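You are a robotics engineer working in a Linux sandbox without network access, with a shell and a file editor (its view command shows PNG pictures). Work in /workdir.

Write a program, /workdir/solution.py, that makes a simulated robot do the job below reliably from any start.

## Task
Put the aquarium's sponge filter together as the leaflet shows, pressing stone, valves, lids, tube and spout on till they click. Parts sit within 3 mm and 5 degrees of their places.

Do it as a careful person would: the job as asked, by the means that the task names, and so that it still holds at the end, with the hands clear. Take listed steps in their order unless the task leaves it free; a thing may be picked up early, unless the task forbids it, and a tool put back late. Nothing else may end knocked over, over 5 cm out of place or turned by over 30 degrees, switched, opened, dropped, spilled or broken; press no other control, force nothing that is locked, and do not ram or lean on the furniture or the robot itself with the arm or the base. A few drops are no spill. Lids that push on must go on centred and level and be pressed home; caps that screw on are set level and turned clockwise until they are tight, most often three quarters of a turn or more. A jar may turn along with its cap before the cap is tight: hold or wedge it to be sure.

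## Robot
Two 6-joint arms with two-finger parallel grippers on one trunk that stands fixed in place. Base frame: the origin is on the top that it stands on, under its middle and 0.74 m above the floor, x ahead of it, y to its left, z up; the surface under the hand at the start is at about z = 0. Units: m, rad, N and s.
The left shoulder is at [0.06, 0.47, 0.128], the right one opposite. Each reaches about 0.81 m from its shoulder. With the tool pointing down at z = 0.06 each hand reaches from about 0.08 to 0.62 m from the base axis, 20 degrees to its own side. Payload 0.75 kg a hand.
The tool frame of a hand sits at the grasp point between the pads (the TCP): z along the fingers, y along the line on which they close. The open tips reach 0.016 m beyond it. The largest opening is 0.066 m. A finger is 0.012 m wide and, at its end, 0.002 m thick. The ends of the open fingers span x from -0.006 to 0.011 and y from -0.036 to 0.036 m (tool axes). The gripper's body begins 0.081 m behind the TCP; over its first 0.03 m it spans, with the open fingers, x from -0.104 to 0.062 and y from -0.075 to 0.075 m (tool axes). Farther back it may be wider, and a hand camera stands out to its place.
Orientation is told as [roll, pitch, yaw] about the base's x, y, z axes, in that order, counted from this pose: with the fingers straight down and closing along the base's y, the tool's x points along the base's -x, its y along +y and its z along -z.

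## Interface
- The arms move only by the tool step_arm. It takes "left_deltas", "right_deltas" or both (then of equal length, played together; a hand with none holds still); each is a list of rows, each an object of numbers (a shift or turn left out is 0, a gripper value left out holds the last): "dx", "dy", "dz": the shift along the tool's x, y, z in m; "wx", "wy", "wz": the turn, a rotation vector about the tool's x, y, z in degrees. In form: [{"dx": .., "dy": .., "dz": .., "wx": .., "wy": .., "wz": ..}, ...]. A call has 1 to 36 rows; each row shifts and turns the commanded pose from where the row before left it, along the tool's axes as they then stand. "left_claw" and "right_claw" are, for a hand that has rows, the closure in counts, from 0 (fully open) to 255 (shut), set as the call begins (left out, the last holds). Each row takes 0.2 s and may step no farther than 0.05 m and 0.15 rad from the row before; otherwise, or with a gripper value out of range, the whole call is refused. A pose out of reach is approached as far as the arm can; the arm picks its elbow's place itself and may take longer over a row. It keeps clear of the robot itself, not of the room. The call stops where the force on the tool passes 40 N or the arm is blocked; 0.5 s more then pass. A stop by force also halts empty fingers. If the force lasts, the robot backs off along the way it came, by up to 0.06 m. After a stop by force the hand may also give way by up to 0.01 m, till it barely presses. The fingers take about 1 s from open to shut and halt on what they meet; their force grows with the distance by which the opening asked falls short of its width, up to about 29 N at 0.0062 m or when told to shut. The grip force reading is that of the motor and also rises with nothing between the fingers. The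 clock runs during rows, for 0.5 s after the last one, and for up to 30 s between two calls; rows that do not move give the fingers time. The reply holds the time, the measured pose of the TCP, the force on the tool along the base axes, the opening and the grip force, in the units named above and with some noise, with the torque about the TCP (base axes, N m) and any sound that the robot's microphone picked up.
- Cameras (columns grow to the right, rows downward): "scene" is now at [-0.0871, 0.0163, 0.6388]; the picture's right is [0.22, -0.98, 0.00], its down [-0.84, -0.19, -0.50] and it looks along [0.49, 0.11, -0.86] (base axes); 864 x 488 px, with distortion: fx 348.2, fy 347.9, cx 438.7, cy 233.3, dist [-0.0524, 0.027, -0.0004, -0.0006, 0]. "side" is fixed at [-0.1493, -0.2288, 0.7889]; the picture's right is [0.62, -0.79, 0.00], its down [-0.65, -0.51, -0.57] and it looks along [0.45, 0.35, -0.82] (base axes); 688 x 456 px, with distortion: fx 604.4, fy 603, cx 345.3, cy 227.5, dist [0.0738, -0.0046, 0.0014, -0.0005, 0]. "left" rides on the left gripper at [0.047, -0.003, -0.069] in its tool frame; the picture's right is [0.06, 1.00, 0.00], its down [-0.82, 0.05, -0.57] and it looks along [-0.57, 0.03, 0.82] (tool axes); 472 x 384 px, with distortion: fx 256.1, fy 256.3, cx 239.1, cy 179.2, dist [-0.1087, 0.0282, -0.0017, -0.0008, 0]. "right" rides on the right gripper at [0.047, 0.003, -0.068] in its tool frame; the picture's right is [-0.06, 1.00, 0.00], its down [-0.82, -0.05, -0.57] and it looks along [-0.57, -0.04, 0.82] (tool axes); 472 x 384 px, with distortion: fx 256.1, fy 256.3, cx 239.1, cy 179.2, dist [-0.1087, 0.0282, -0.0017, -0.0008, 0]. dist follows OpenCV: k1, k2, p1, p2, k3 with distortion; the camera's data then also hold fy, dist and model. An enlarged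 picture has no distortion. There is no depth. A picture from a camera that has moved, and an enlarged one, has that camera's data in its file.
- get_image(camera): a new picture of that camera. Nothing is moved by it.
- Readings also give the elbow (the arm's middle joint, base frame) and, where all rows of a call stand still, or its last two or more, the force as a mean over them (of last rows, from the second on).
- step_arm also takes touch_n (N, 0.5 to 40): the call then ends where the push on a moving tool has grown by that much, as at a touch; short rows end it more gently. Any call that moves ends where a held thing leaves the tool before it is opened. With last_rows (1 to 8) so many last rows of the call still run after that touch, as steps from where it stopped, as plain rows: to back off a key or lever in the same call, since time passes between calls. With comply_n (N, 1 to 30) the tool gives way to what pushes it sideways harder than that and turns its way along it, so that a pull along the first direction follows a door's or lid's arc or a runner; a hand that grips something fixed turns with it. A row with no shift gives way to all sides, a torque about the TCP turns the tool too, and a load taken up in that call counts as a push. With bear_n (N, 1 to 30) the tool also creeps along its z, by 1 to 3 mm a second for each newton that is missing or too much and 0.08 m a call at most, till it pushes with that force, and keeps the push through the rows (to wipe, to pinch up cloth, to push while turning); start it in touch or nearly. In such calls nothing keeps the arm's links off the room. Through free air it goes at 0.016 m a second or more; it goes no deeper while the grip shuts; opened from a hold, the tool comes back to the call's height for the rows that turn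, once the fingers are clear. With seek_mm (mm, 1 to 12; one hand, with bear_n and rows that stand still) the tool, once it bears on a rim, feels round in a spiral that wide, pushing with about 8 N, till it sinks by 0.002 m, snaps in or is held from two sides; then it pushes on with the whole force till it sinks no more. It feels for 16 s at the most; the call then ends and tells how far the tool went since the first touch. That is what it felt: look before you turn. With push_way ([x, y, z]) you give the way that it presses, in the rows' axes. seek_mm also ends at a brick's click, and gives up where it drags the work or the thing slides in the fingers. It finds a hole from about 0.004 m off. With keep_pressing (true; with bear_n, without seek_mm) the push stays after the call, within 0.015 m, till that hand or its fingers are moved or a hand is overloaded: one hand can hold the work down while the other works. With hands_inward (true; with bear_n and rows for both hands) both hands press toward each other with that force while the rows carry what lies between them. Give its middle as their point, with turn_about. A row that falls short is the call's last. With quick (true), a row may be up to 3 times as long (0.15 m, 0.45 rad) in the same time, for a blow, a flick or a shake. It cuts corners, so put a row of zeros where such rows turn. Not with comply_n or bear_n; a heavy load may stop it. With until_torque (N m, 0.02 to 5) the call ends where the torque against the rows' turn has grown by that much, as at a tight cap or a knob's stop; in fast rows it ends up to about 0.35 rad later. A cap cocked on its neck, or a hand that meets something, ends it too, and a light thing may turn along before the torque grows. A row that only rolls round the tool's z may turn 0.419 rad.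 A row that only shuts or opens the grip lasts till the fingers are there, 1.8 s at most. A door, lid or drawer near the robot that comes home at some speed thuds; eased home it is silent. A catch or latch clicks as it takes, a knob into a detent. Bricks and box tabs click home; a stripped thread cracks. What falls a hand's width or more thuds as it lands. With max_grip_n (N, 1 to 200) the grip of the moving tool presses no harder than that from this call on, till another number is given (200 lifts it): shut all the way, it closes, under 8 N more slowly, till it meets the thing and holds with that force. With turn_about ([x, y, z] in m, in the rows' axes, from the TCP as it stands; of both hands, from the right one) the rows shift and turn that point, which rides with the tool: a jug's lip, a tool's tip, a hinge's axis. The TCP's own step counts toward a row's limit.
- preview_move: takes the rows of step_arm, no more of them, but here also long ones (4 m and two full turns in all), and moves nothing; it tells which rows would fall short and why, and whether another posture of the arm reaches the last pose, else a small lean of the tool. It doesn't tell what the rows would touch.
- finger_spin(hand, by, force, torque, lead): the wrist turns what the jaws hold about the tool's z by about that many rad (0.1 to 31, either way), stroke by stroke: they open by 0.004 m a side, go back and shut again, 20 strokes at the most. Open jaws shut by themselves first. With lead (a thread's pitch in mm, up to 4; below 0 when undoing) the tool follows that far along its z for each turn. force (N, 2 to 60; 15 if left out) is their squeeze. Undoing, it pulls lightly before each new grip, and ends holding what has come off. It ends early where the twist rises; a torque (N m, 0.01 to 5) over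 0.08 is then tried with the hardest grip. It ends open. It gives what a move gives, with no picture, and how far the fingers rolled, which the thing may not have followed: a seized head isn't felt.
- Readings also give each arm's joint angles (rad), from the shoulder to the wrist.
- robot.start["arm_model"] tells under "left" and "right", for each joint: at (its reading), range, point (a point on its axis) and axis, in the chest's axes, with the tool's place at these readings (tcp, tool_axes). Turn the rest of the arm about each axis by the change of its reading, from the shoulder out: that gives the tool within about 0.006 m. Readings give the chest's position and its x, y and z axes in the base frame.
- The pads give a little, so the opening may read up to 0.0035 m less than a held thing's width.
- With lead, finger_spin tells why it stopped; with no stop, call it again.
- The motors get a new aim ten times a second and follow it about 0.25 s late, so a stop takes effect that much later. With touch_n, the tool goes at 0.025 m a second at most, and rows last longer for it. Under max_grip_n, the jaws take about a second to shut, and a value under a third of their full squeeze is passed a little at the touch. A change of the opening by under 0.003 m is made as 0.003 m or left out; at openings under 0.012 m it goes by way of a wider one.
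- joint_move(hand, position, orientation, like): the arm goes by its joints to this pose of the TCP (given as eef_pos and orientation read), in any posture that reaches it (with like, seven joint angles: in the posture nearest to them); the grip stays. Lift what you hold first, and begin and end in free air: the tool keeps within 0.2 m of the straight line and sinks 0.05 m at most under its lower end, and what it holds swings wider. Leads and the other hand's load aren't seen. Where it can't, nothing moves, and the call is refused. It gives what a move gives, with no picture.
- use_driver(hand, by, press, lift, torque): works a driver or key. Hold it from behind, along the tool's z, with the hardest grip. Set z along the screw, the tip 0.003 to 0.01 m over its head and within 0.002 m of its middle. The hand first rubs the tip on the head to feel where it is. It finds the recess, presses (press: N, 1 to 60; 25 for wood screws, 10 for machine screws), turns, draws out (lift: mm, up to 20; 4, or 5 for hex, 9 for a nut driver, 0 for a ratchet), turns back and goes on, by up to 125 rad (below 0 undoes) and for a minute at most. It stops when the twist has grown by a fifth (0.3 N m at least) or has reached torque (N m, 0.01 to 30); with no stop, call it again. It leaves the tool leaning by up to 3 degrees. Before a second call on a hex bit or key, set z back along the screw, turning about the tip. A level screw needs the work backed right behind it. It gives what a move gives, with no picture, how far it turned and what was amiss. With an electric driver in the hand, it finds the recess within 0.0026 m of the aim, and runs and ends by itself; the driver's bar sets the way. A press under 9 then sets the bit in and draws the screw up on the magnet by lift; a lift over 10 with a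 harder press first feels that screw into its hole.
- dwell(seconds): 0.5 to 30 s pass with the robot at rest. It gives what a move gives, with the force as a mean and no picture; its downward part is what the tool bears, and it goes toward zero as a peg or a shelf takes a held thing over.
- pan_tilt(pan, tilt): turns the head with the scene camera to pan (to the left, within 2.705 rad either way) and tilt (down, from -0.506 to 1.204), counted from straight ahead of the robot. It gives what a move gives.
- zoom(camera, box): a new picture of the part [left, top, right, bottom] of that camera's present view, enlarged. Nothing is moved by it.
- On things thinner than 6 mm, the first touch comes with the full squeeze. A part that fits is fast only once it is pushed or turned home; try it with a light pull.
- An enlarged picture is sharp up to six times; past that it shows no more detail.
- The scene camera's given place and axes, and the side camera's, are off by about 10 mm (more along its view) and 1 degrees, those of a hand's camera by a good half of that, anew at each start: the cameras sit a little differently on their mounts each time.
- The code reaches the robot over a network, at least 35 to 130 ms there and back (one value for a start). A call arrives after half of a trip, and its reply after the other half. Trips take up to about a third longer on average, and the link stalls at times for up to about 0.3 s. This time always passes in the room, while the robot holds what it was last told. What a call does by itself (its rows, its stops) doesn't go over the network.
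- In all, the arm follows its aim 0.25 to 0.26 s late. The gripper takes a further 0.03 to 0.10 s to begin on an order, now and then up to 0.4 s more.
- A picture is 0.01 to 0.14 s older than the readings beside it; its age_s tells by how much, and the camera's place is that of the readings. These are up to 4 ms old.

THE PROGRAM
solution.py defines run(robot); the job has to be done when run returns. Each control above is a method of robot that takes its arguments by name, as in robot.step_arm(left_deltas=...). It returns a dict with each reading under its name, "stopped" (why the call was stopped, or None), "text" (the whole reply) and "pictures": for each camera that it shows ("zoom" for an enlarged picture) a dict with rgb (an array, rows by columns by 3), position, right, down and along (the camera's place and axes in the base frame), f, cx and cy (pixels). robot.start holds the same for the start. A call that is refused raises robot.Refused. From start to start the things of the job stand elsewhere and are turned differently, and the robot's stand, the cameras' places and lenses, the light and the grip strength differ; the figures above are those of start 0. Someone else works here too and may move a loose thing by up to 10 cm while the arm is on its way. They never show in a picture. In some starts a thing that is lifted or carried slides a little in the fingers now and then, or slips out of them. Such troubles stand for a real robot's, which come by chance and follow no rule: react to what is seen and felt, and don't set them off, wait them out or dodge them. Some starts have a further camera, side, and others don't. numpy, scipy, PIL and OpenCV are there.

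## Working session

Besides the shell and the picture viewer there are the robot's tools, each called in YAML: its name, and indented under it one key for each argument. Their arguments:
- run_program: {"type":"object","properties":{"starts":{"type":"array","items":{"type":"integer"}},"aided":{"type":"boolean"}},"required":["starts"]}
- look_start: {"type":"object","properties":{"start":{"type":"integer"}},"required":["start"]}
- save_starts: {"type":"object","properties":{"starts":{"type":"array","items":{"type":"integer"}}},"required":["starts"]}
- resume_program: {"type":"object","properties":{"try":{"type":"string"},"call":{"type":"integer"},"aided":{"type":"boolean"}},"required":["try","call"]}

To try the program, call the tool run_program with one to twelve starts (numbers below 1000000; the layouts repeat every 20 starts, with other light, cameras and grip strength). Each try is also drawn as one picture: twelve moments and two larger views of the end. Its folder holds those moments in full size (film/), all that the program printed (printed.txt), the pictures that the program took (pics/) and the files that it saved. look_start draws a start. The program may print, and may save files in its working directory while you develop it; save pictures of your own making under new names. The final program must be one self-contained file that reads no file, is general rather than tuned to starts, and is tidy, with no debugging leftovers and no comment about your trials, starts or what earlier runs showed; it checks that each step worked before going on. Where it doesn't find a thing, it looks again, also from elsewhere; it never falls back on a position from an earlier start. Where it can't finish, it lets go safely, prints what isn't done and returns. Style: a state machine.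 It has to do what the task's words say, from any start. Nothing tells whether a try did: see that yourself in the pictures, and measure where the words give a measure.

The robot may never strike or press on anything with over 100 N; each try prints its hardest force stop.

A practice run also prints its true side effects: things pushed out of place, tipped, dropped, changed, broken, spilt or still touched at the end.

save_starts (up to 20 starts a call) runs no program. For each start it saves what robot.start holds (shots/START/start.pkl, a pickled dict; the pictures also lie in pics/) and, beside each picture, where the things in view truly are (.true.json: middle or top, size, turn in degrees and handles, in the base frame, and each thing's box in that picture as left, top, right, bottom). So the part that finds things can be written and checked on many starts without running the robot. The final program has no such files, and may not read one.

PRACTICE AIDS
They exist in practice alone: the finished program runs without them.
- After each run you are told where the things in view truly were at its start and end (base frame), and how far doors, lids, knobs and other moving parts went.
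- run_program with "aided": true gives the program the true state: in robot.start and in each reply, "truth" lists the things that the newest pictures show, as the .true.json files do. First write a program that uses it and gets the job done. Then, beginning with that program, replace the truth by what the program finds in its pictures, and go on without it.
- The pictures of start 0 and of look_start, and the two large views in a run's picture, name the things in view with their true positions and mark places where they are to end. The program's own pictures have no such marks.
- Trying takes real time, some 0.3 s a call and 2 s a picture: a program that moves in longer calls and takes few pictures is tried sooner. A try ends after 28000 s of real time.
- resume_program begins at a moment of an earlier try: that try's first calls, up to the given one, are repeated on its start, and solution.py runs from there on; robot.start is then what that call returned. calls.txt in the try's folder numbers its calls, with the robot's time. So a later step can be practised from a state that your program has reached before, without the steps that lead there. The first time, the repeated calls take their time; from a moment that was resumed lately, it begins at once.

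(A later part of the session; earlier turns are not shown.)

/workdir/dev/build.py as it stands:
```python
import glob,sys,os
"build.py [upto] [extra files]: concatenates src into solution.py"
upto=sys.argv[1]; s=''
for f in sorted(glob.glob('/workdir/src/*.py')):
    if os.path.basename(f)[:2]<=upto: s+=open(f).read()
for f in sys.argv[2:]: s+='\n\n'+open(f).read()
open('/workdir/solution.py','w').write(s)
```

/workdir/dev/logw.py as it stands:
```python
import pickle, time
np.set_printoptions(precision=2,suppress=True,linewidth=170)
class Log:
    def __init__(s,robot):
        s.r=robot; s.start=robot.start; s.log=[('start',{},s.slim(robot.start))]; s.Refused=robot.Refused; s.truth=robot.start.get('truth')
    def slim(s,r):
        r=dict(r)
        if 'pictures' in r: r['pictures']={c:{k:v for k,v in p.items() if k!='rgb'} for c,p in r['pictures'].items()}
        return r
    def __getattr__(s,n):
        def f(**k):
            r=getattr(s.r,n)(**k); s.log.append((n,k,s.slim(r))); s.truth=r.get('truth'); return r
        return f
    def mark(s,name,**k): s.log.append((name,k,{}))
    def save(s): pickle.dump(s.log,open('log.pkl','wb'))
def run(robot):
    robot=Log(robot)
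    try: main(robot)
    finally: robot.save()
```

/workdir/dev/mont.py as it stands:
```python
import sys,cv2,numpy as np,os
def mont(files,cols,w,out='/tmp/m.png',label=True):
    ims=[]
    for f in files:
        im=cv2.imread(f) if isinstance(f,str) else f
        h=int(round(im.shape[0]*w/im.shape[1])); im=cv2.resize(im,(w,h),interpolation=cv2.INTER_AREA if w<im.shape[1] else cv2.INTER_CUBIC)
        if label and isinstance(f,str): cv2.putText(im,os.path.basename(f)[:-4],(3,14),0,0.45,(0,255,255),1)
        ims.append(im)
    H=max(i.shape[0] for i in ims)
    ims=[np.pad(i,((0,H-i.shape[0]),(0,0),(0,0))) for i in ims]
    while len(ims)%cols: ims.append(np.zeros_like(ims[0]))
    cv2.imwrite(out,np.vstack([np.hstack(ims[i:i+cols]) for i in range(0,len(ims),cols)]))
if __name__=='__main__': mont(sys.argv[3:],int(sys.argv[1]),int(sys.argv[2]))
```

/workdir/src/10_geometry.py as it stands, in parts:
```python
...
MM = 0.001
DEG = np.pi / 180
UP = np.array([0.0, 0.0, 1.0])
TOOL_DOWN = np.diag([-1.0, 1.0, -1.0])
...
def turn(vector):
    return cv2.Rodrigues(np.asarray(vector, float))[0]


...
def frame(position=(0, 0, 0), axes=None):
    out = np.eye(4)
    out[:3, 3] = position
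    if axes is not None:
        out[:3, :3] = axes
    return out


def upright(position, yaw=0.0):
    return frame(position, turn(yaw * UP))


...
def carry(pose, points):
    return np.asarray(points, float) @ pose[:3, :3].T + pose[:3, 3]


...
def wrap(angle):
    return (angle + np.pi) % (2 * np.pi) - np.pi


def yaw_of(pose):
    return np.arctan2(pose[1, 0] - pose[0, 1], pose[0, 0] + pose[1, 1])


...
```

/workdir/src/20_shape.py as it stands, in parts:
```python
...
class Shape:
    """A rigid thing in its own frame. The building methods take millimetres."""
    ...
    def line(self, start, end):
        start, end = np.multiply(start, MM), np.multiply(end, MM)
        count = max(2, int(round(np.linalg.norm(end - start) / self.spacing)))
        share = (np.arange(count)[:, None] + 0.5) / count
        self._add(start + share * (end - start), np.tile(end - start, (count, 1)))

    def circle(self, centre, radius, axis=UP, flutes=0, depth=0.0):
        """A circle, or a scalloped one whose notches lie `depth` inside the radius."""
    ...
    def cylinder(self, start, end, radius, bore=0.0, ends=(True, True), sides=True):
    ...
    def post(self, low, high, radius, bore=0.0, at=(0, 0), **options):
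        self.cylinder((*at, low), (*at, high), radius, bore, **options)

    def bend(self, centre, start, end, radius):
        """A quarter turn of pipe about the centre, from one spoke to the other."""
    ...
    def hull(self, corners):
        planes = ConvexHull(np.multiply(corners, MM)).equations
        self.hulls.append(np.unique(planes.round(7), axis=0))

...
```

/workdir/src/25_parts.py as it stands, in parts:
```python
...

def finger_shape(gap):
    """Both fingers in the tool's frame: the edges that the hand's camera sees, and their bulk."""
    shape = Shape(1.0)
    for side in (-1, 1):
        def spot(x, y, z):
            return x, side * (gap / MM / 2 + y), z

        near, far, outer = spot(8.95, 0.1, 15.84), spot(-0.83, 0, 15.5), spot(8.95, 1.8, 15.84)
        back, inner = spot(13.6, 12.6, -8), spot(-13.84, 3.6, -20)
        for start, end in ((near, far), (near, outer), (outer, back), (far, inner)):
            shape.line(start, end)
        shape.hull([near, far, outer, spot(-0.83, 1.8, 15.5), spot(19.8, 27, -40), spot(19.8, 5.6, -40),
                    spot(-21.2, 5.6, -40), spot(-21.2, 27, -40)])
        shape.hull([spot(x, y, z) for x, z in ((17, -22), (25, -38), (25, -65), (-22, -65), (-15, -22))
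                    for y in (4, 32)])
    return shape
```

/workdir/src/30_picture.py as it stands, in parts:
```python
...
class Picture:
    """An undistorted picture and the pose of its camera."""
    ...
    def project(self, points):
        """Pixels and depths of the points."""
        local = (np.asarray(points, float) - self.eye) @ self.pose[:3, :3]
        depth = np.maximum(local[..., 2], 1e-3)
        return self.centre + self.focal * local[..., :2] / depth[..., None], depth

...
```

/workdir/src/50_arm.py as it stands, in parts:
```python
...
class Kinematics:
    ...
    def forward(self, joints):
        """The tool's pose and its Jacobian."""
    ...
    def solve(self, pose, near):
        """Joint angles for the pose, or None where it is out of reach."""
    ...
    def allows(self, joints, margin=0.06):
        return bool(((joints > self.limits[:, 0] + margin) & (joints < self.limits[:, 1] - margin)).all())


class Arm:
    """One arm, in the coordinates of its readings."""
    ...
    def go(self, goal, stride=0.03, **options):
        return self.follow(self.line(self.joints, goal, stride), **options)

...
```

```bash
cd /workdir && python3 - <<'E'
s=open('src/25_parts.py').read()
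a=s.index('def finger_shape')
new='''def tray_shape(rim):
    shape = Shape(5.0)
    for quarter in range(4):
        side = turn(quarter * np.pi / 2 * UP)
        for reach, level in ((100.0, rim), (97.0, rim), (98.5, 0.5)):
            shape.line(side @ (-86, reach, level), side @ (86, reach, level))
        shape.hull([side @ (x, y, z) for x in (-90, 90) for y in (97.0, 98.5) for z in (0, rim)])
    return shape


def stone_shape():
    shape = Shape(1.0)
    shape.post(0.8, 29.2, 7.4, ends=(1, 0))
    shape.post(29.2, 30.0, 6.6, ends=(0, 1), sides=False)
    return shape


def air_valve_shape():
    shape = Shape(0.9)
    shape.post(0.5, 25.0, 6.85)
    shape.post(25.0, 32.5, 2.32, ends=(1, 0))
    shape.cylinder((0, -8.9, 16.2), (0, -11.9, 16.2), 4.85)
    shape.cylinder((0, -6.8, 16.2), (0, -8.9, 16.2), 1.95, ends=(0, 0))
    return shape


def check_valve_shape():
    shape = Shape(0.9)
    shape.post(0.5, 27.0, 6.85)
    shape.post(11.95, 16.25, 7.15)
    shape.post(27.0, 35.0, 2.5, ends=(1, 0))
    return shape


def ceramic_shape():
    shape = Shape(2.0)
    shape.post(1.5, 34.4, 19.95)
    shape.post(34.4, 36.0, 18.45, 5.85, ends=(0, 1), sides=False)
    return shape


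def lid_shape():
    shape = Shape(2.0)
    shape.post(0.0, 21.1, 26.55)
    shape.post(21.1, 23.8, 20.0, ends=(0, 0), sides=False)
    shape.post(23.8, 88.0, 8.08, ends=(1, 0))
    shape.post(88.0, 95.0, 5.0, ends=(0, 1), sides=False)
    return shape


def sponge_shape(flutes):
    shape = Shape(2.0)
    shape.post(0.0, 65.0, 23.6, 9.2, ends=(0, 0), sides=False)
    shape.barrels.append((np.zeros(3), 65 * MM * UP, 25.7 * MM))
    shape.circle((0, 0, 0), 26.1, flutes=flutes, depth=2.15)
    shape.circle((0, 0, 65), 26.1, flutes=flutes, depth=2.15)
    shape.circle((0, 0, 65), 9.15, flutes=flutes, depth=0.65)
    return shape


def tube_shape():
    shape = Shape(2.0)
    shape.post(0.0, 140.0, 12.55)
    shape.circle((0, 0, 10.3), 12.55)
    shape.circle((0, 0, 16.0), 12.55)
    return shape


def spout_shape():
    shape = Shape(1.5)
    shape.post(0.0, 18.1, 15.0)
    shape.post(18.1, 25.9, 12.1, ends=(1, 0))
    shape.bend((0, -9.8, 25.9), np.array([0, 9.8, 0]), np.array([0, 0, 9.8]), 12.1)
    shape.cylinder((0, -9.8, 35.7), (0, -31.1, 35.7), 12.1, ends=(0, 1))
    return shape


'''
open('src/25_parts.py','w').write(s[:a]+new+s[a:])
E
cat > dev/e8.py <<'E'
def ori(yaw,pitch=0): return turn(yaw*DEG*UP)@turn([0,-pitch*DEG,0])@TOOL_DOWN
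def jfor(a,T):
    k=a.kinematics; d=T[:3,3]-k.pivots[0]; h=np.arctan2(d[1],d[0]); sg=k.axes[0][2]
    q=np.array([h*sg,0,1.5,0,1.5,0]); P=k.forward(q)[0]
    q[5]=wrap(yaw_of(T@frame(axes=TOOL_DOWN))-yaw_of(P@frame(axes=TOOL_DOWN)))*np.sign(k.axes[5][2])
    q=k.solve(T,q)
    if q is None: return None
    q[5]=wrap(q[5]); return q if k.allows(q) else None
def main(robot):
    L=Arm(robot,'left'); R=Arm(robot,'right')
    R.go(jfor(R,frame((0.33,-0.52,0.28),ori(0))),0.045)
    L.go(jfor(L,frame((0.26,0.66,0.28),ori(35))),0.045)
    robot.pan_tilt(pan=0.3,tilt=1.0)
    full=Picture(robot.get_image(camera='scene')['pictures']['scene'])
    def zoom(points):
        px=full.project(np.array(points))[0]; lo=np.maximum(px.min(0),0); hi=np.minimum(px.max(0),full.size)
        robot.zoom(camera='scene',box=[int(lo[0]),int(lo[1]),int(hi[0]),int(hi[1])])
    for y in(0.36,0.12,-0.12):
        zoom([(x,y+dy,z) for x in(0.14,0.42) for dy in(-0.13,0.13) for z in(0,0.05)])
    zoom([(x,y,z) for x in(0.1,0.46) for y in(-0.3,0.55) for z in(0,0.05)])
    lf=[t for t in robot.start['truth'] if 'leaflet' in t['name']][0]
    P=upright(lf['centre'],lf['yaw']*DEG)
    robot.pan_tilt(pan=float(np.arctan2(lf['centre'][1],lf['centre'][0])),tilt=0.7)
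    full=Picture(robot.get_image(camera='scene')['pictures']['scene'])
    zoom(carry(P,[(-0.21,-0.095,-0.133),(0.21,-0.095,-0.133),(-0.21,0,0.133),(0.21,0,0.133)]))
E
python3 dev/build.py 59 dev/logw.py dev/e8.py
```

```text
(no output)
```

run_program:
  starts: [20,21,22,23,24,25,26,27,28,29]
  aided: true

```text
start 20: the program ran to its end; ended at 12 s after 11 calls; force stops 0; side effects: none; picture: runs/008_start20/film.png
truly, at the start (base frame, m): weighted filter foot middle [0.22, 0.1, 0.019], turned -10.0 degrees; ceramic block middle [0.374, 0.174, 0.018], turned 22.0 degrees; black coarse sponge middle [0.362, 0.347, 0.037], turned -90.0 degrees; ceramic block middle [0.306, -0.028, 0.022], turned -86.0 degrees; blue fine sponge middle [0.366, -0.075, 0.037], turned -86.0 degrees; strainer lid middle [0.312, 0.413, 0.052], turned -90.0 degrees; strainer lid middle [0.32, -0.144, 0.052], turned -86.0 degrees; air stone middle [0.24, 0.417, 0.019], turned -90.0 degrees; lift tube middle [0.242, -0.05, 0.074], turned -86.0 degrees; outlet spout middle [0.239, -0.131, 0.028], turned -86.0 degrees; air valve middle [0.237, 0.355, 0.021], turned -90.0 degrees; check valve middle [0.24, 0.293, 0.023], turned -90.0 degrees; rinsing tray middle [0.305, -0.086, 0.011], turned -86.0 degrees; filter leaflet middle [0.635, 0.16, 0.133], turned -93.0 degrees; small parts tray middle [0.3, 0.355, 0.006], turned -90.0 degrees
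truly, at the end (base frame, m): weighted filter foot middle [0.22, 0.1, 0.019], turned -10.0 degrees; ceramic block middle [0.374, 0.174, 0.018], turned 22.0 degrees; black coarse sponge middle [0.362, 0.347, 0.037], turned -90.0 degrees; ceramic block middle [0.306, -0.028, 0.022], turned -86.0 degrees; blue fine sponge middle [0.366, -0.075, 0.037], turned -86.0 degrees; strainer lid middle [0.312, 0.413, 0.052], turned -90.0 degrees; strainer lid middle [0.32, -0.144, 0.052], turned -86.0 degrees; air stone middle [0.24, 0.417, 0.019], turned -90.0 degrees; lift tube middle [0.242, -0.05, 0.074], turned -86.0 degrees; outlet spout middle [0.239, -0.131, 0.028], turned -86.0 degrees; air valve middle [0.237, 0.355, 0.021], turned -90.0 degrees; check valve middle [0.24, 0.293, 0.023], turned -90.0 degrees; green soccer jersey middle [0.153, 0.826, 0.032], its own corners (two of the hem, then the upper outer ends) [[0.161, 0.808, 0.021], [0.167, 0.829, 0.001], [0.093, 0.845, 0.001], [0.257, 0.85, 0.007]], the middle of its top edge [0.156, 0.888, 0.001], 19% lying open; small parts tray middle [0.3, 0.355, 0.006], turned -90.0 degrees

start 21: the program ran to its end; ended at 13 s after 11 calls; force stops 0; side effects: none; picture: runs/008_start21/film.png
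truly, at the start (base frame, m): weighted filter foot middle [0.25, 0.181, 0.019], turned -133.0 degrees; ceramic block middle [0.399, 0.185, 0.018], turned -134.0 degrees; black coarse sponge middle [0.305, 0.384, 0.037], turned -117.0 degrees; ceramic block middle [0.305, 0.008, 0.022], turned -91.0 degrees; blue fine sponge middle [0.362, -0.043, 0.037], turned -91.0 degrees; strainer lid middle [0.312, 0.463, 0.052], turned -90.0 degrees; strainer lid middle [0.311, -0.108, 0.052], turned -91.0 degrees; air stone middle [0.24, 0.467, 0.019], turned -90.0 degrees; lift tube middle [0.24, -0.009, 0.074], turned -91.0 degrees; outlet spout middle [0.231, -0.089, 0.028], turned -91.0 degrees; air valve middle [0.237, 0.405, 0.021], turned -90.0 degrees; check valve middle [0.24, 0.343, 0.023], turned -90.0 degrees; rinsing tray middle [0.3, -0.05, 0.011], turned -91.0 degrees; filter leaflet middle [0.634, 0.214, 0.133], turned -94.0 degrees; small parts tray middle [0.3, 0.405, 0.006], turned -90.0 degrees
truly, at the end (base frame, m): weighted filter foot middle [0.25, 0.181, 0.019], turned -133.0 degrees; ceramic block middle [0.399, 0.185, 0.018], turned -134.0 degrees; black coarse sponge middle [0.305, 0.384, 0.037], turned -117.0 degrees; ceramic block middle [0.305, 0.008, 0.022], turned -91.0 degrees; blue fine sponge middle [0.362, -0.043, 0.037], turned -91.0 degrees; strainer lid middle [0.312, 0.463, 0.052], turned -90.0 degrees; strainer lid middle [0.311, -0.108, 0.052], turned -91.0 degrees; air stone middle [0.24, 0.467, 0.019], turned -90.0 degrees; lift tube middle [0.24, -0.009, 0.074], turned -91.0 degrees; outlet spout middle [0.231, -0.089, 0.028], turned -91.0 degrees; air valve middle [0.237, 0.405, 0.021], turned -90.0 degrees; check valve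 middle [0.24, 0.343, 0.023], turned -90.0 degrees; green soccer jersey middle [0.153, 0.876, 0.032], its own corners (two of the hem, then the upper outer ends) [[0.161, 0.858, 0.021], [0.167, 0.879, 0.001], [0.093, 0.895, 0.001], [0.257, 0.9, 0.007]], the middle of its top edge [0.156, 0.938, 0.001], 19% lying open; small parts tray middle [0.3, 0.405, 0.006], turned -90.0 degrees

start 22: the program ran to its end; ended at 11 s after 11 calls; force stops 0; side effects: none; picture: runs/008_start22/film.png
truly, at the start (base frame, m): weighted filter foot middle [0.187, 0.068, 0.019], turned -78.0 degrees; ceramic block middle [0.362, 0.068, 0.018], turned 136.0 degrees; black coarse sponge middle [0.312, 0.297, 0.037], turned -90.0 degrees; ceramic block middle [0.261, -0.09, 0.022], turned -90.0 degrees; blue fine sponge middle [0.318, -0.14, 0.037], turned -90.0 degrees; strainer lid middle [0.262, 0.363, 0.052], turned -90.0 degrees; strainer lid middle [0.268, -0.206, 0.052], turned -90.0 degrees; air stone middle [0.19, 0.367, 0.019], turned -90.0 degrees; lift tube middle [0.196, -0.108, 0.074], turned -90.0 degrees; outlet spout middle [0.187, -0.188, 0.028], turned -90.0 degrees; air valve middle [0.187, 0.305, 0.021], turned -90.0 degrees; check valve middle [0.19, 0.243, 0.023], turned -90.0 degrees; rinsing tray middle [0.256, -0.148, 0.011], turned -90.0 degrees; filter leaflet middle [0.553, 0.205, 0.133], turned -83.0 degrees; small parts tray middle [0.25, 0.305, 0.006], turned -90.0 degrees
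truly, at the end (base frame, m): weighted filter foot middle [0.187, 0.068, 0.019], turned -78.0 degrees; ceramic block middle [0.362, 0.068, 0.018], turned 136.0 degrees; black coarse sponge middle [0.312, 0.297, 0.037], turned -90.0 degrees; ceramic block middle [0.261, -0.09, 0.022], turned -90.0 degrees; blue fine sponge middle [0.318, -0.14, 0.037], turned -90.0 degrees; strainer lid middle [0.262, 0.363, 0.052], turned -90.0 degrees; strainer lid middle [0.268, -0.206, 0.052], turned -90.0 degrees; air stone middle [0.19, 0.367, 0.019], turned -90.0 degrees; lift tube middle [0.196, -0.108, 0.074], turned -90.0 degrees; outlet spout middle [0.187, -0.188, 0.028], turned -90.0 degrees; air valve middle [0.187, 0.305, 0.021], turned -90.0 degrees; check valve middle [0.19, 0.243, 0.023], turned -90.0 degrees; green soccer jersey middle [0.102, 0.776, 0.032], its own corners (two of the hem, then the upper outer ends) [[0.111, 0.758, 0.021], [0.117, 0.779, 0.001], [0.042, 0.795, 0.001], [0.207, 0.8, 0.007]], the middle of its top edge [0.106, 0.838, 0.001], 19% lying open; small parts tray middle [0.25, 0.305, 0.006], turned -90.0 degrees

start 23: the program crashed; ended at 4 s after 2 calls; force stops 0; side effects: none; picture: runs/008_start23/film.png
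truly, at the start (base frame, m): weighted filter foot middle [0.264, 0.083, 0.019], turned -41.0 degrees; ceramic block middle [0.284, 0.243, 0.022], turned -94.0 degrees; black coarse sponge middle [0.344, 0.289, 0.037], turned -94.0 degrees; ceramic block middle [0.305, -0.087, 0.022], turned -90.0 degrees; blue fine sponge middle [0.362, -0.137, 0.037], turned -90.0 degrees; strainer lid middle [0.298, 0.358, 0.052], turned -94.0 degrees; strainer lid middle [0.312, -0.203, 0.052], turned -90.0 degrees; air stone middle [0.227, 0.367, 0.019], turned -94.0 degrees; lift tube middle [0.24, -0.105, 0.074], turned -90.0 degrees; outlet spout middle [0.231, -0.185, 0.028], turned -90.0 degrees; air valve middle [0.22, 0.305, 0.021], turned -94.0 degrees; check valve middle [0.219, 0.243, 0.023], turned -94.0 degrees; filter leaflet middle [0.585, 0.052, 0.133], turned -104.0 degrees; rinsing tray middle [0.3, -0.145, 0.011], turned -90.0 degrees; small parts tray middle [0.283, 0.301, 0.006], turned -94.0 degrees
truly, at the end (base frame, m): weighted filter foot middle [0.264, 0.083, 0.019], turned -41.0 degrees; ceramic block middle [0.284, 0.243, 0.022], turned -94.0 degrees; black coarse sponge middle [0.344, 0.289, 0.037], turned -94.0 degrees; ceramic block middle [0.305, -0.087, 0.022], turned -90.0 degrees; blue fine sponge middle [0.362, -0.137, 0.037], turned -90.0 degrees; strainer lid middle [0.298, 0.358, 0.052], turned -94.0 degrees; strainer lid middle [0.312, -0.203, 0.052], turned -90.0 degrees; air stone middle [0.227, 0.367, 0.019], turned -94.0 degrees; lift tube middle [0.24, -0.105, 0.074], turned -90.0 degrees; outlet spout middle [0.231, -0.185, 0.028], turned -90.0 degrees; air valve middle [0.22, 0.305, 0.021], turned -94.0 degrees; check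 valve middle [0.219, 0.243, 0.023], turned -94.0 degrees; filter leaflet middle [0.585, 0.052, 0.133], turned -104.0 degrees; rinsing tray middle [0.3, -0.145, 0.011], turned -90.0 degrees; small parts tray middle [0.283, 0.301, 0.006], turned -94.0 degrees
Traceback (most recent call last):
  File "solution.py", line 699, in run
    try: main(robot)
         ~~~~^^^^^^^
  File "solution.py", line 714, in main
    L.go(jfor(L,frame((0.26,0.66,0.28),ori(35))),0.045)
    ~~~~^^^^^^^^^^^^^^^^^^^^^^^^^^^^^^^^^^^^^^^^^^^^^^^
  File "solution.py", line 668, in go
    return self.follow(self.line(self.joints, goal, stride), **options)
           ~~~~~~~~~~~^^^^^^^^^^^^^^^^^^^^^^^^^^^^^^^^^^^^^^^^^^^^^^^^^
  File "solution.py", line 661, in follow
    self.call(self.rows(commands) + [{}] * (0 if path else rest), gap, **options)
    ~~~~~~~~~^^^^^^^^^^^^^^^^^^^^^^^^^^^^^^^^^^^^^^^^^^^^^^^^^^^^^^^^^^^^^^^^^^^^
  File "solution.py", line 622, in call
    self.note(self.robot.step_arm(**options))
              ~~~~~~~~~~~~~~~~~~~^^^^^^^^^^^
  File "solution.py", line 693, in f
    r=getattr(s.r,n)(**k); s.log.append((n,k,s.slim(r))); s.truth=r.get('truth'); return r
Refused: row 4 steps farther than a row can; nothing moved

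start 24: the program ran to its end; ended at 13 s after 11 calls; force stops 0; side effects: none; picture: runs/008_start24/film.png
truly, at the start (base frame, m): weighted filter foot middle [0.259, 0.134, 0.019], turned 100.0 degrees; ceramic block middle [0.413, 0.123, 0.018], turned 121.0 degrees; black coarse sponge middle [0.355, 0.339, 0.037], turned -90.0 degrees; ceramic block middle [0.309, -0.025, 0.022], turned -89.0 degrees; blue fine sponge middle [0.366, -0.074, 0.037], turned -89.0 degrees; strainer lid middle [0.305, 0.405, 0.052], turned -90.0 degrees; strainer lid middle [0.317, -0.141, 0.052], turned -89.0 degrees; air stone middle [0.233, 0.409, 0.019], turned -90.0 degrees; lift tube middle [0.244, -0.044, 0.074], turned -89.0 degrees; outlet spout middle [0.237, -0.124, 0.028], turned -89.0 degrees; air valve middle [0.23, 0.347, 0.021], turned -90.0 degrees; check valve middle [0.233, 0.285, 0.023], turned -90.0 degrees; rinsing tray middle [0.305, -0.083, 0.011], turned -89.0 degrees; filter leaflet middle [0.622, 0.14, 0.133], turned -90.0 degrees; small parts tray middle [0.293, 0.347, 0.006], turned -90.0 degrees
truly, at the end (base frame, m): weighted filter foot middle [0.259, 0.134, 0.019], turned 100.0 degrees; ceramic block middle [0.413, 0.123, 0.018], turned 121.0 degrees; black coarse sponge middle [0.355, 0.339, 0.037], turned -90.0 degrees; ceramic block middle [0.309, -0.025, 0.022], turned -89.0 degrees; blue fine sponge middle [0.366, -0.074, 0.037], turned -89.0 degrees; strainer lid middle [0.305, 0.405, 0.052], turned -90.0 degrees; strainer lid middle [0.317, -0.141, 0.052], turned -89.0 degrees; air stone middle [0.233, 0.409, 0.019], turned -90.0 degrees; lift tube middle [0.244, -0.044, 0.074], turned -89.0 degrees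; outlet spout middle [0.237, -0.124, 0.028], turned -89.0 degrees; air valve middle [0.23, 0.347, 0.021], turned -90.0 degrees; check valve middle [0.233, 0.285, 0.023], turned -90.0 degrees; green soccer jersey middle [0.152, 0.826, 0.032], its own corners (two of the hem, then the upper outer ends) [[0.161, 0.808, 0.021], [0.167, 0.829, 0.001], [0.092, 0.845, 0.001], [0.257, 0.85, 0.007]], the middle of its top edge [0.156, 0.888, 0.001], 19% lying open; small parts tray middle [0.293, 0.347, 0.006], turned -90.0 degrees

start 25: the program ran to its end; ended at 13 s after 11 calls; force stops 0; side effects: none; picture: runs/008_start25/film.png
truly, at the start (base frame, m): weighted filter foot middle [0.26, 0.132, 0.019], turned 52.0 degrees; ceramic block middle [0.4, 0.175, 0.018], turned 126.0 degrees; black coarse sponge middle [0.362, 0.347, 0.037], turned -90.0 degrees; ceramic block middle [0.305, -0.037, 0.022], turned -90.0 degrees; blue fine sponge middle [0.362, -0.087, 0.037], turned -90.0 degrees; strainer lid middle [0.312, 0.413, 0.052], turned -90.0 degrees; strainer lid middle [0.312, -0.153, 0.052], turned -90.0 degrees; air stone middle [0.24, 0.417, 0.019], turned -90.0 degrees; lift tube middle [0.24, -0.055, 0.074], turned -90.0 degrees; outlet spout middle [0.231, -0.135, 0.028], turned -90.0 degrees; air valve middle [0.237, 0.355, 0.021], turned -90.0 degrees; check valve middle [0.24, 0.293, 0.023], turned -90.0 degrees; rinsing tray middle [0.3, -0.095, 0.011], turned -90.0 degrees; filter leaflet middle [0.58, 0.053, 0.133], turned -96.0 degrees; small parts tray middle [0.3, 0.355, 0.006], turned -90.0 degrees
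truly, at the end (base frame, m): weighted filter foot middle [0.26, 0.132, 0.019], turned 52.0 degrees; ceramic block middle [0.4, 0.175, 0.018], turned 126.0 degrees; black coarse sponge middle [0.362, 0.347, 0.037], turned -90.0 degrees; ceramic block middle [0.305, -0.037, 0.022], turned -90.0 degrees; blue fine sponge middle [0.362, -0.087, 0.037], turned -90.0 degrees; strainer lid middle [0.312, 0.413, 0.052], turned -90.0 degrees; strainer lid middle [0.312, -0.153, 0.052], turned -90.0 degrees; air stone middle [0.24, 0.417, 0.019], turned -90.0 degrees; lift tube middle [0.24, -0.055, 0.074], turned -90.0 degrees; outlet spout middle [0.231, -0.135, 0.028], turned -90.0 degrees; air valve middle [0.237, 0.355, 0.021], turned -90.0 degrees; check valve middle [0.24, 0.293, 0.023], turned -90.0 degrees; green soccer jersey middle [0.153, 0.826, 0.032], its own corners (two of the hem, then the upper outer ends) [[0.161, 0.808, 0.021], [0.167, 0.829, 0.001], [0.093, 0.845, 0.001], [0.257, 0.85, 0.007]], the middle of its top edge [0.156, 0.888, 0.001], 19% lying open; small parts tray middle [0.3, 0.355, 0.006], turned -90.0 degrees

start 26: the program crashed; ended at 4 s after 2 calls; force stops 0; side effects: none; picture: runs/008_start26/film.png
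truly, at the start (base frame, m): weighted filter foot middle [0.202, 0.064, 0.019], turned 16.0 degrees; ceramic block middle [0.255, 0.197, 0.022], turned -90.0 degrees; black coarse sponge middle [0.312, 0.247, 0.037], turned -90.0 degrees; ceramic block middle [0.265, -0.109, 0.022], turned -93.0 degrees; blue fine sponge middle [0.319, -0.162, 0.037], turned -93.0 degrees; strainer lid middle [0.262, 0.313, 0.052], turned -90.0 degrees; strainer lid middle [0.265, -0.226, 0.052], turned -93.0 degrees; air stone middle [0.19, 0.317, 0.019], turned -90.0 degrees; lift tube middle [0.199, -0.124, 0.074], turned -93.0 degrees; outlet spout middle [0.186, -0.203, 0.028], turned -93.0 degrees; air valve middle [0.187, 0.255, 0.021], turned -90.0 degrees; check valve middle [0.19, 0.193, 0.023], turned -90.0 degrees; filter leaflet middle [0.59, -0.041, 0.133], turned -91.0 degrees; rinsing tray middle [0.256, -0.167, 0.011], turned -93.0 degrees; small parts tray middle [0.25, 0.255, 0.006], turned -90.0 degrees
truly, at the end (base frame, m): weighted filter foot middle [0.202, 0.064, 0.019], turned 16.0 degrees; ceramic block middle [0.255, 0.197, 0.022], turned -90.0 degrees; black coarse sponge middle [0.312, 0.247, 0.037], turned -90.0 degrees; ceramic block middle [0.265, -0.109, 0.022], turned -93.0 degrees; blue fine sponge middle [0.319, -0.162, 0.037], turned -93.0 degrees; strainer lid middle [0.262, 0.313, 0.052], turned -90.0 degrees; strainer lid middle [0.265, -0.226, 0.052], turned -93.0 degrees; air stone middle [0.19, 0.317, 0.019], turned -90.0 degrees; lift tube middle [0.199, -0.124, 0.074], turned -93.0 degrees; outlet spout middle [0.186, -0.203, 0.028], turned -93.0 degrees; air valve middle [0.187, 0.255, 0.021], turned -90.0 degrees; check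 valve middle [0.19, 0.193, 0.023], turned -90.0 degrees; filter leaflet middle [0.59, -0.041, 0.133], turned -91.0 degrees; rinsing tray middle [0.256, -0.167, 0.011], turned -93.0 degrees; small parts tray middle [0.25, 0.255, 0.006], turned -90.0 degrees
Traceback (most recent call last):
  File "solution.py", line 699, in run
    try: main(robot)
         ~~~~^^^^^^^
  File "solution.py", line 714, in main
    L.go(jfor(L,frame((0.26,0.66,0.28),ori(35))),0.045)
    ~~~~^^^^^^^^^^^^^^^^^^^^^^^^^^^^^^^^^^^^^^^^^^^^^^^
  File "solution.py", line 668, in go
    return self.follow(self.line(self.joints, goal, stride), **options)
           ~~~~~~~~~~~^^^^^^^^^^^^^^^^^^^^^^^^^^^^^^^^^^^^^^^^^^^^^^^^^
  File "solution.py", line 661, in follow
    self.call(self.rows(commands) + [{}] * (0 if path else rest), gap, **options)
    ~~~~~~~~~^^^^^^^^^^^^^^^^^^^^^^^^^^^^^^^^^^^^^^^^^^^^^^^^^^^^^^^^^^^^^^^^^^^^
  File "solution.py", line 622, in call
    self.note(self.robot.step_arm(**options))
              ~~~~~~~~~~~~~~~~~~~^^^^^^^^^^^
  File "solution.py", line 693, in f
    r=getattr(s.r,n)(**k); s.log.append((n,k,s.slim(r))); s.truth=r.get('truth'); return r
Refused: row 8 steps farther than a row can; nothing moved

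start 27: the program ran to its end; ended at 12 s after 11 calls; force stops 0; side effects: none; picture: runs/008_start27/film.png
truly, at the start (base frame, m): weighted filter foot middle [0.221, 0.133, 0.019], turned -162.0 degrees; ceramic block middle [0.365, 0.173, 0.018], turned 125.0 degrees; black coarse sponge middle [0.341, 0.322, 0.037], turned -106.0 degrees; ceramic block middle [0.307, -0.002, 0.022], turned -91.0 degrees; blue fine sponge middle [0.363, -0.053, 0.037], turned -91.0 degrees; strainer lid middle [0.293, 0.408, 0.052], turned -87.0 degrees; strainer lid middle [0.312, -0.119, 0.052], turned -91.0 degrees; air stone middle [0.221, 0.408, 0.019], turned -87.0 degrees; lift tube middle [0.241, -0.019, 0.074], turned -91.0 degrees; outlet spout middle [0.231, -0.099, 0.028], turned -91.0 degrees; air valve middle [0.221, 0.346, 0.021], turned -87.0 degrees; check valve middle [0.227, 0.284, 0.023], turned -87.0 degrees; small parts tray middle [0.284, 0.349, 0.006], turned -87.0 degrees; rinsing tray middle [0.301, -0.06, 0.011], turned -91.0 degrees; filter leaflet middle [0.592, 0.065, 0.133], turned -90.0 degrees
truly, at the end (base frame, m): weighted filter foot middle [0.221, 0.133, 0.019], turned -162.0 degrees; ceramic block middle [0.365, 0.173, 0.018], turned 125.0 degrees; black coarse sponge middle [0.341, 0.322, 0.037], turned -106.0 degrees; ceramic block middle [0.307, -0.002, 0.022], turned -91.0 degrees; blue fine sponge middle [0.363, -0.053, 0.037], turned -91.0 degrees; strainer lid middle [0.293, 0.408, 0.052], turned -87.0 degrees; strainer lid middle [0.312, -0.119, 0.052], turned -91.0 degrees; air stone middle [0.221, 0.408, 0.019], turned -87.0 degrees; lift tube middle [0.241, -0.019, 0.074], turned -91.0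 degrees; outlet spout middle [0.231, -0.099, 0.028], turned -91.0 degrees; air valve middle [0.221, 0.346, 0.021], turned -87.0 degrees; check valve middle [0.227, 0.284, 0.023], turned -87.0 degrees; green soccer jersey middle [0.153, 0.826, 0.032], its own corners (two of the hem, then the upper outer ends) [[0.161, 0.808, 0.021], [0.167, 0.829, 0.001], [0.093, 0.845, 0.001], [0.257, 0.85, 0.007]], the middle of its top edge [0.156, 0.888, 0.001], 19% lying open; small parts tray middle [0.284, 0.349, 0.006], turned -87.0 degrees

start 28: the program ran to its end; ended at 12 s after 11 calls; force stops 0; side effects: none; picture: runs/008_start28/film.png
truly, at the start (base frame, m): weighted filter foot middle [0.293, 0.105, 0.019], turned -1.0 degrees; ceramic block middle [0.366, 0.22, 0.018], turned -62.0 degrees; black coarse sponge middle [0.307, 0.326, 0.037], turned -103.0 degrees; ceramic block middle [0.309, -0.026, 0.022], turned -93.0 degrees; blue fine sponge middle [0.363, -0.079, 0.037], turned -93.0 degrees; strainer lid middle [0.312, 0.402, 0.052], turned -93.0 degrees; strainer lid middle [0.31, -0.142, 0.052], turned -93.0 degrees; air stone middle [0.24, 0.409, 0.019], turned -93.0 degrees; lift tube middle [0.243, -0.041, 0.074], turned -93.0 degrees; outlet spout middle [0.23, -0.12, 0.028], turned -93.0 degrees; air valve middle [0.234, 0.347, 0.021], turned -93.0 degrees; check valve middle [0.234, 0.285, 0.023], turned -93.0 degrees; rinsing tray middle [0.301, -0.084, 0.011], turned -93.0 degrees; filter leaflet middle [0.599, 0.087, 0.133], turned -90.0 degrees; small parts tray middle [0.297, 0.345, 0.006], turned -93.0 degrees
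truly, at the end (base frame, m): weighted filter foot middle [0.293, 0.105, 0.019], turned -1.0 degrees; ceramic block middle [0.366, 0.22, 0.018], turned -62.0 degrees; black coarse sponge middle [0.307, 0.326, 0.037], turned -103.0 degrees; ceramic block middle [0.309, -0.026, 0.022], turned -93.0 degrees; blue fine sponge middle [0.363, -0.079, 0.037], turned -93.0 degrees; strainer lid middle [0.312, 0.402, 0.052], turned -93.0 degrees; strainer lid middle [0.31, -0.142, 0.052], turned -93.0 degrees; air stone middle [0.24, 0.409, 0.019], turned -93.0 degrees; lift tube middle [0.243, -0.041, 0.074], turned -93.0 degrees; outlet spout middle [0.23, -0.12, 0.028], turned -93.0 degrees; air valve middle [0.234, 0.347, 0.021], turned -93.0 degrees; check valve middle [0.234, 0.285, 0.023], turned -93.0 degrees; green soccer jersey middle [0.153, 0.826, 0.032], its own corners (two of the hem, then the upper outer ends) [[0.161, 0.808, 0.021], [0.167, 0.829, 0.001], [0.093, 0.845, 0.001], [0.257, 0.85, 0.007]], the middle of its top edge [0.156, 0.888, 0.001], 19% lying open; small parts tray middle [0.297, 0.345, 0.006], turned -93.0 degrees

start 29: the program ran to its end; ended at 13 s after 11 calls; force stops 0; side effects: none; picture: runs/008_start29/film.png
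truly, at the start (base frame, m): weighted filter foot middle [0.223, 0.124, 0.019], turned 41.0 degrees; ceramic block middle [0.412, 0.143, 0.018], turned -26.0 degrees; black coarse sponge middle [0.308, 0.317, 0.037], turned 145.0 degrees; ceramic block middle [0.311, -0.028, 0.022], turned -91.0 degrees; blue fine sponge middle [0.367, -0.079, 0.037], turned -91.0 degrees; strainer lid middle [0.304, 0.405, 0.052], turned -95.0 degrees; strainer lid middle [0.316, -0.144, 0.052], turned -91.0 degrees; air stone middle [0.233, 0.416, 0.019], turned -95.0 degrees; lift tube middle [0.246, -0.045, 0.074], turned -91.0 degrees; outlet spout middle [0.236, -0.125, 0.028], turned -91.0 degrees; air valve middle [0.225, 0.355, 0.021], turned -95.0 degrees; check valve middle [0.221, 0.293, 0.023], turned -95.0 degrees; rinsing tray middle [0.305, -0.086, 0.011], turned -91.0 degrees; small parts tray middle [0.287, 0.349, 0.006], turned -95.0 degrees; filter leaflet middle [0.618, 0.068, 0.133], turned -92.0 degrees
truly, at the end (base frame, m): weighted filter foot middle [0.223, 0.124, 0.019], turned 41.0 degrees; ceramic block middle [0.412, 0.143, 0.018], turned -26.0 degrees; black coarse sponge middle [0.308, 0.317, 0.037], turned 145.0 degrees; ceramic block middle [0.311, -0.028, 0.022], turned -91.0 degrees; blue fine sponge middle [0.367, -0.079, 0.037], turned -91.0 degrees; strainer lid middle [0.304, 0.405, 0.052], turned -95.0 degrees; strainer lid middle [0.316, -0.144, 0.052], turned -91.0 degrees; air stone middle [0.233, 0.416, 0.019], turned -95.0 degrees; lift tube middle [0.246, -0.045, 0.074], turned -91.0 degrees; outlet spout middle [0.236, -0.125, 0.028], turned -91.0 degrees; air valve middle [0.225, 0.355, 0.021], turned -95.0 degrees; check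 valve middle [0.221, 0.293, 0.023], turned -95.0 degrees; green soccer jersey middle [0.153, 0.826, 0.032], its own corners (two of the hem, then the upper outer ends) [[0.161, 0.808, 0.021], [0.167, 0.829, 0.001], [0.093, 0.845, 0.001], [0.257, 0.85, 0.007]], the middle of its top edge [0.156, 0.888, 0.001], 19% lying open; small parts tray middle [0.287, 0.349, 0.006], turned -95.0 degrees
```

```bash
cd /workdir && ls runs/008_start20/pics && python3 dev/mont.py 3 640 $(for s in 20 21 22 24 25 27 28 29; do ls runs/008_start$s/pics/*zoom*.png | tail -1; done) && cp /tmp/m.png /tmp/m1.png && python3 dev/mont.py 3 640 $(for s in 20 22 25 29; do ls runs/008_start$s/pics/*zoom*.png | head -3; done)
```

```text
000_left.json
000_left.png
000_right.json
000_right.png
000_scene.json
000_scene.png
000_side.json
000_side.png
005_scene.json
005_scene.png
006_zoom.json
006_zoom.png
007_zoom.json
007_zoom.png
008_zoom.json
008_zoom.png
009_zoom.json
009_zoom.png
011_scene.json
011_scene.png
012_zoom.json
012_zoom.png
```

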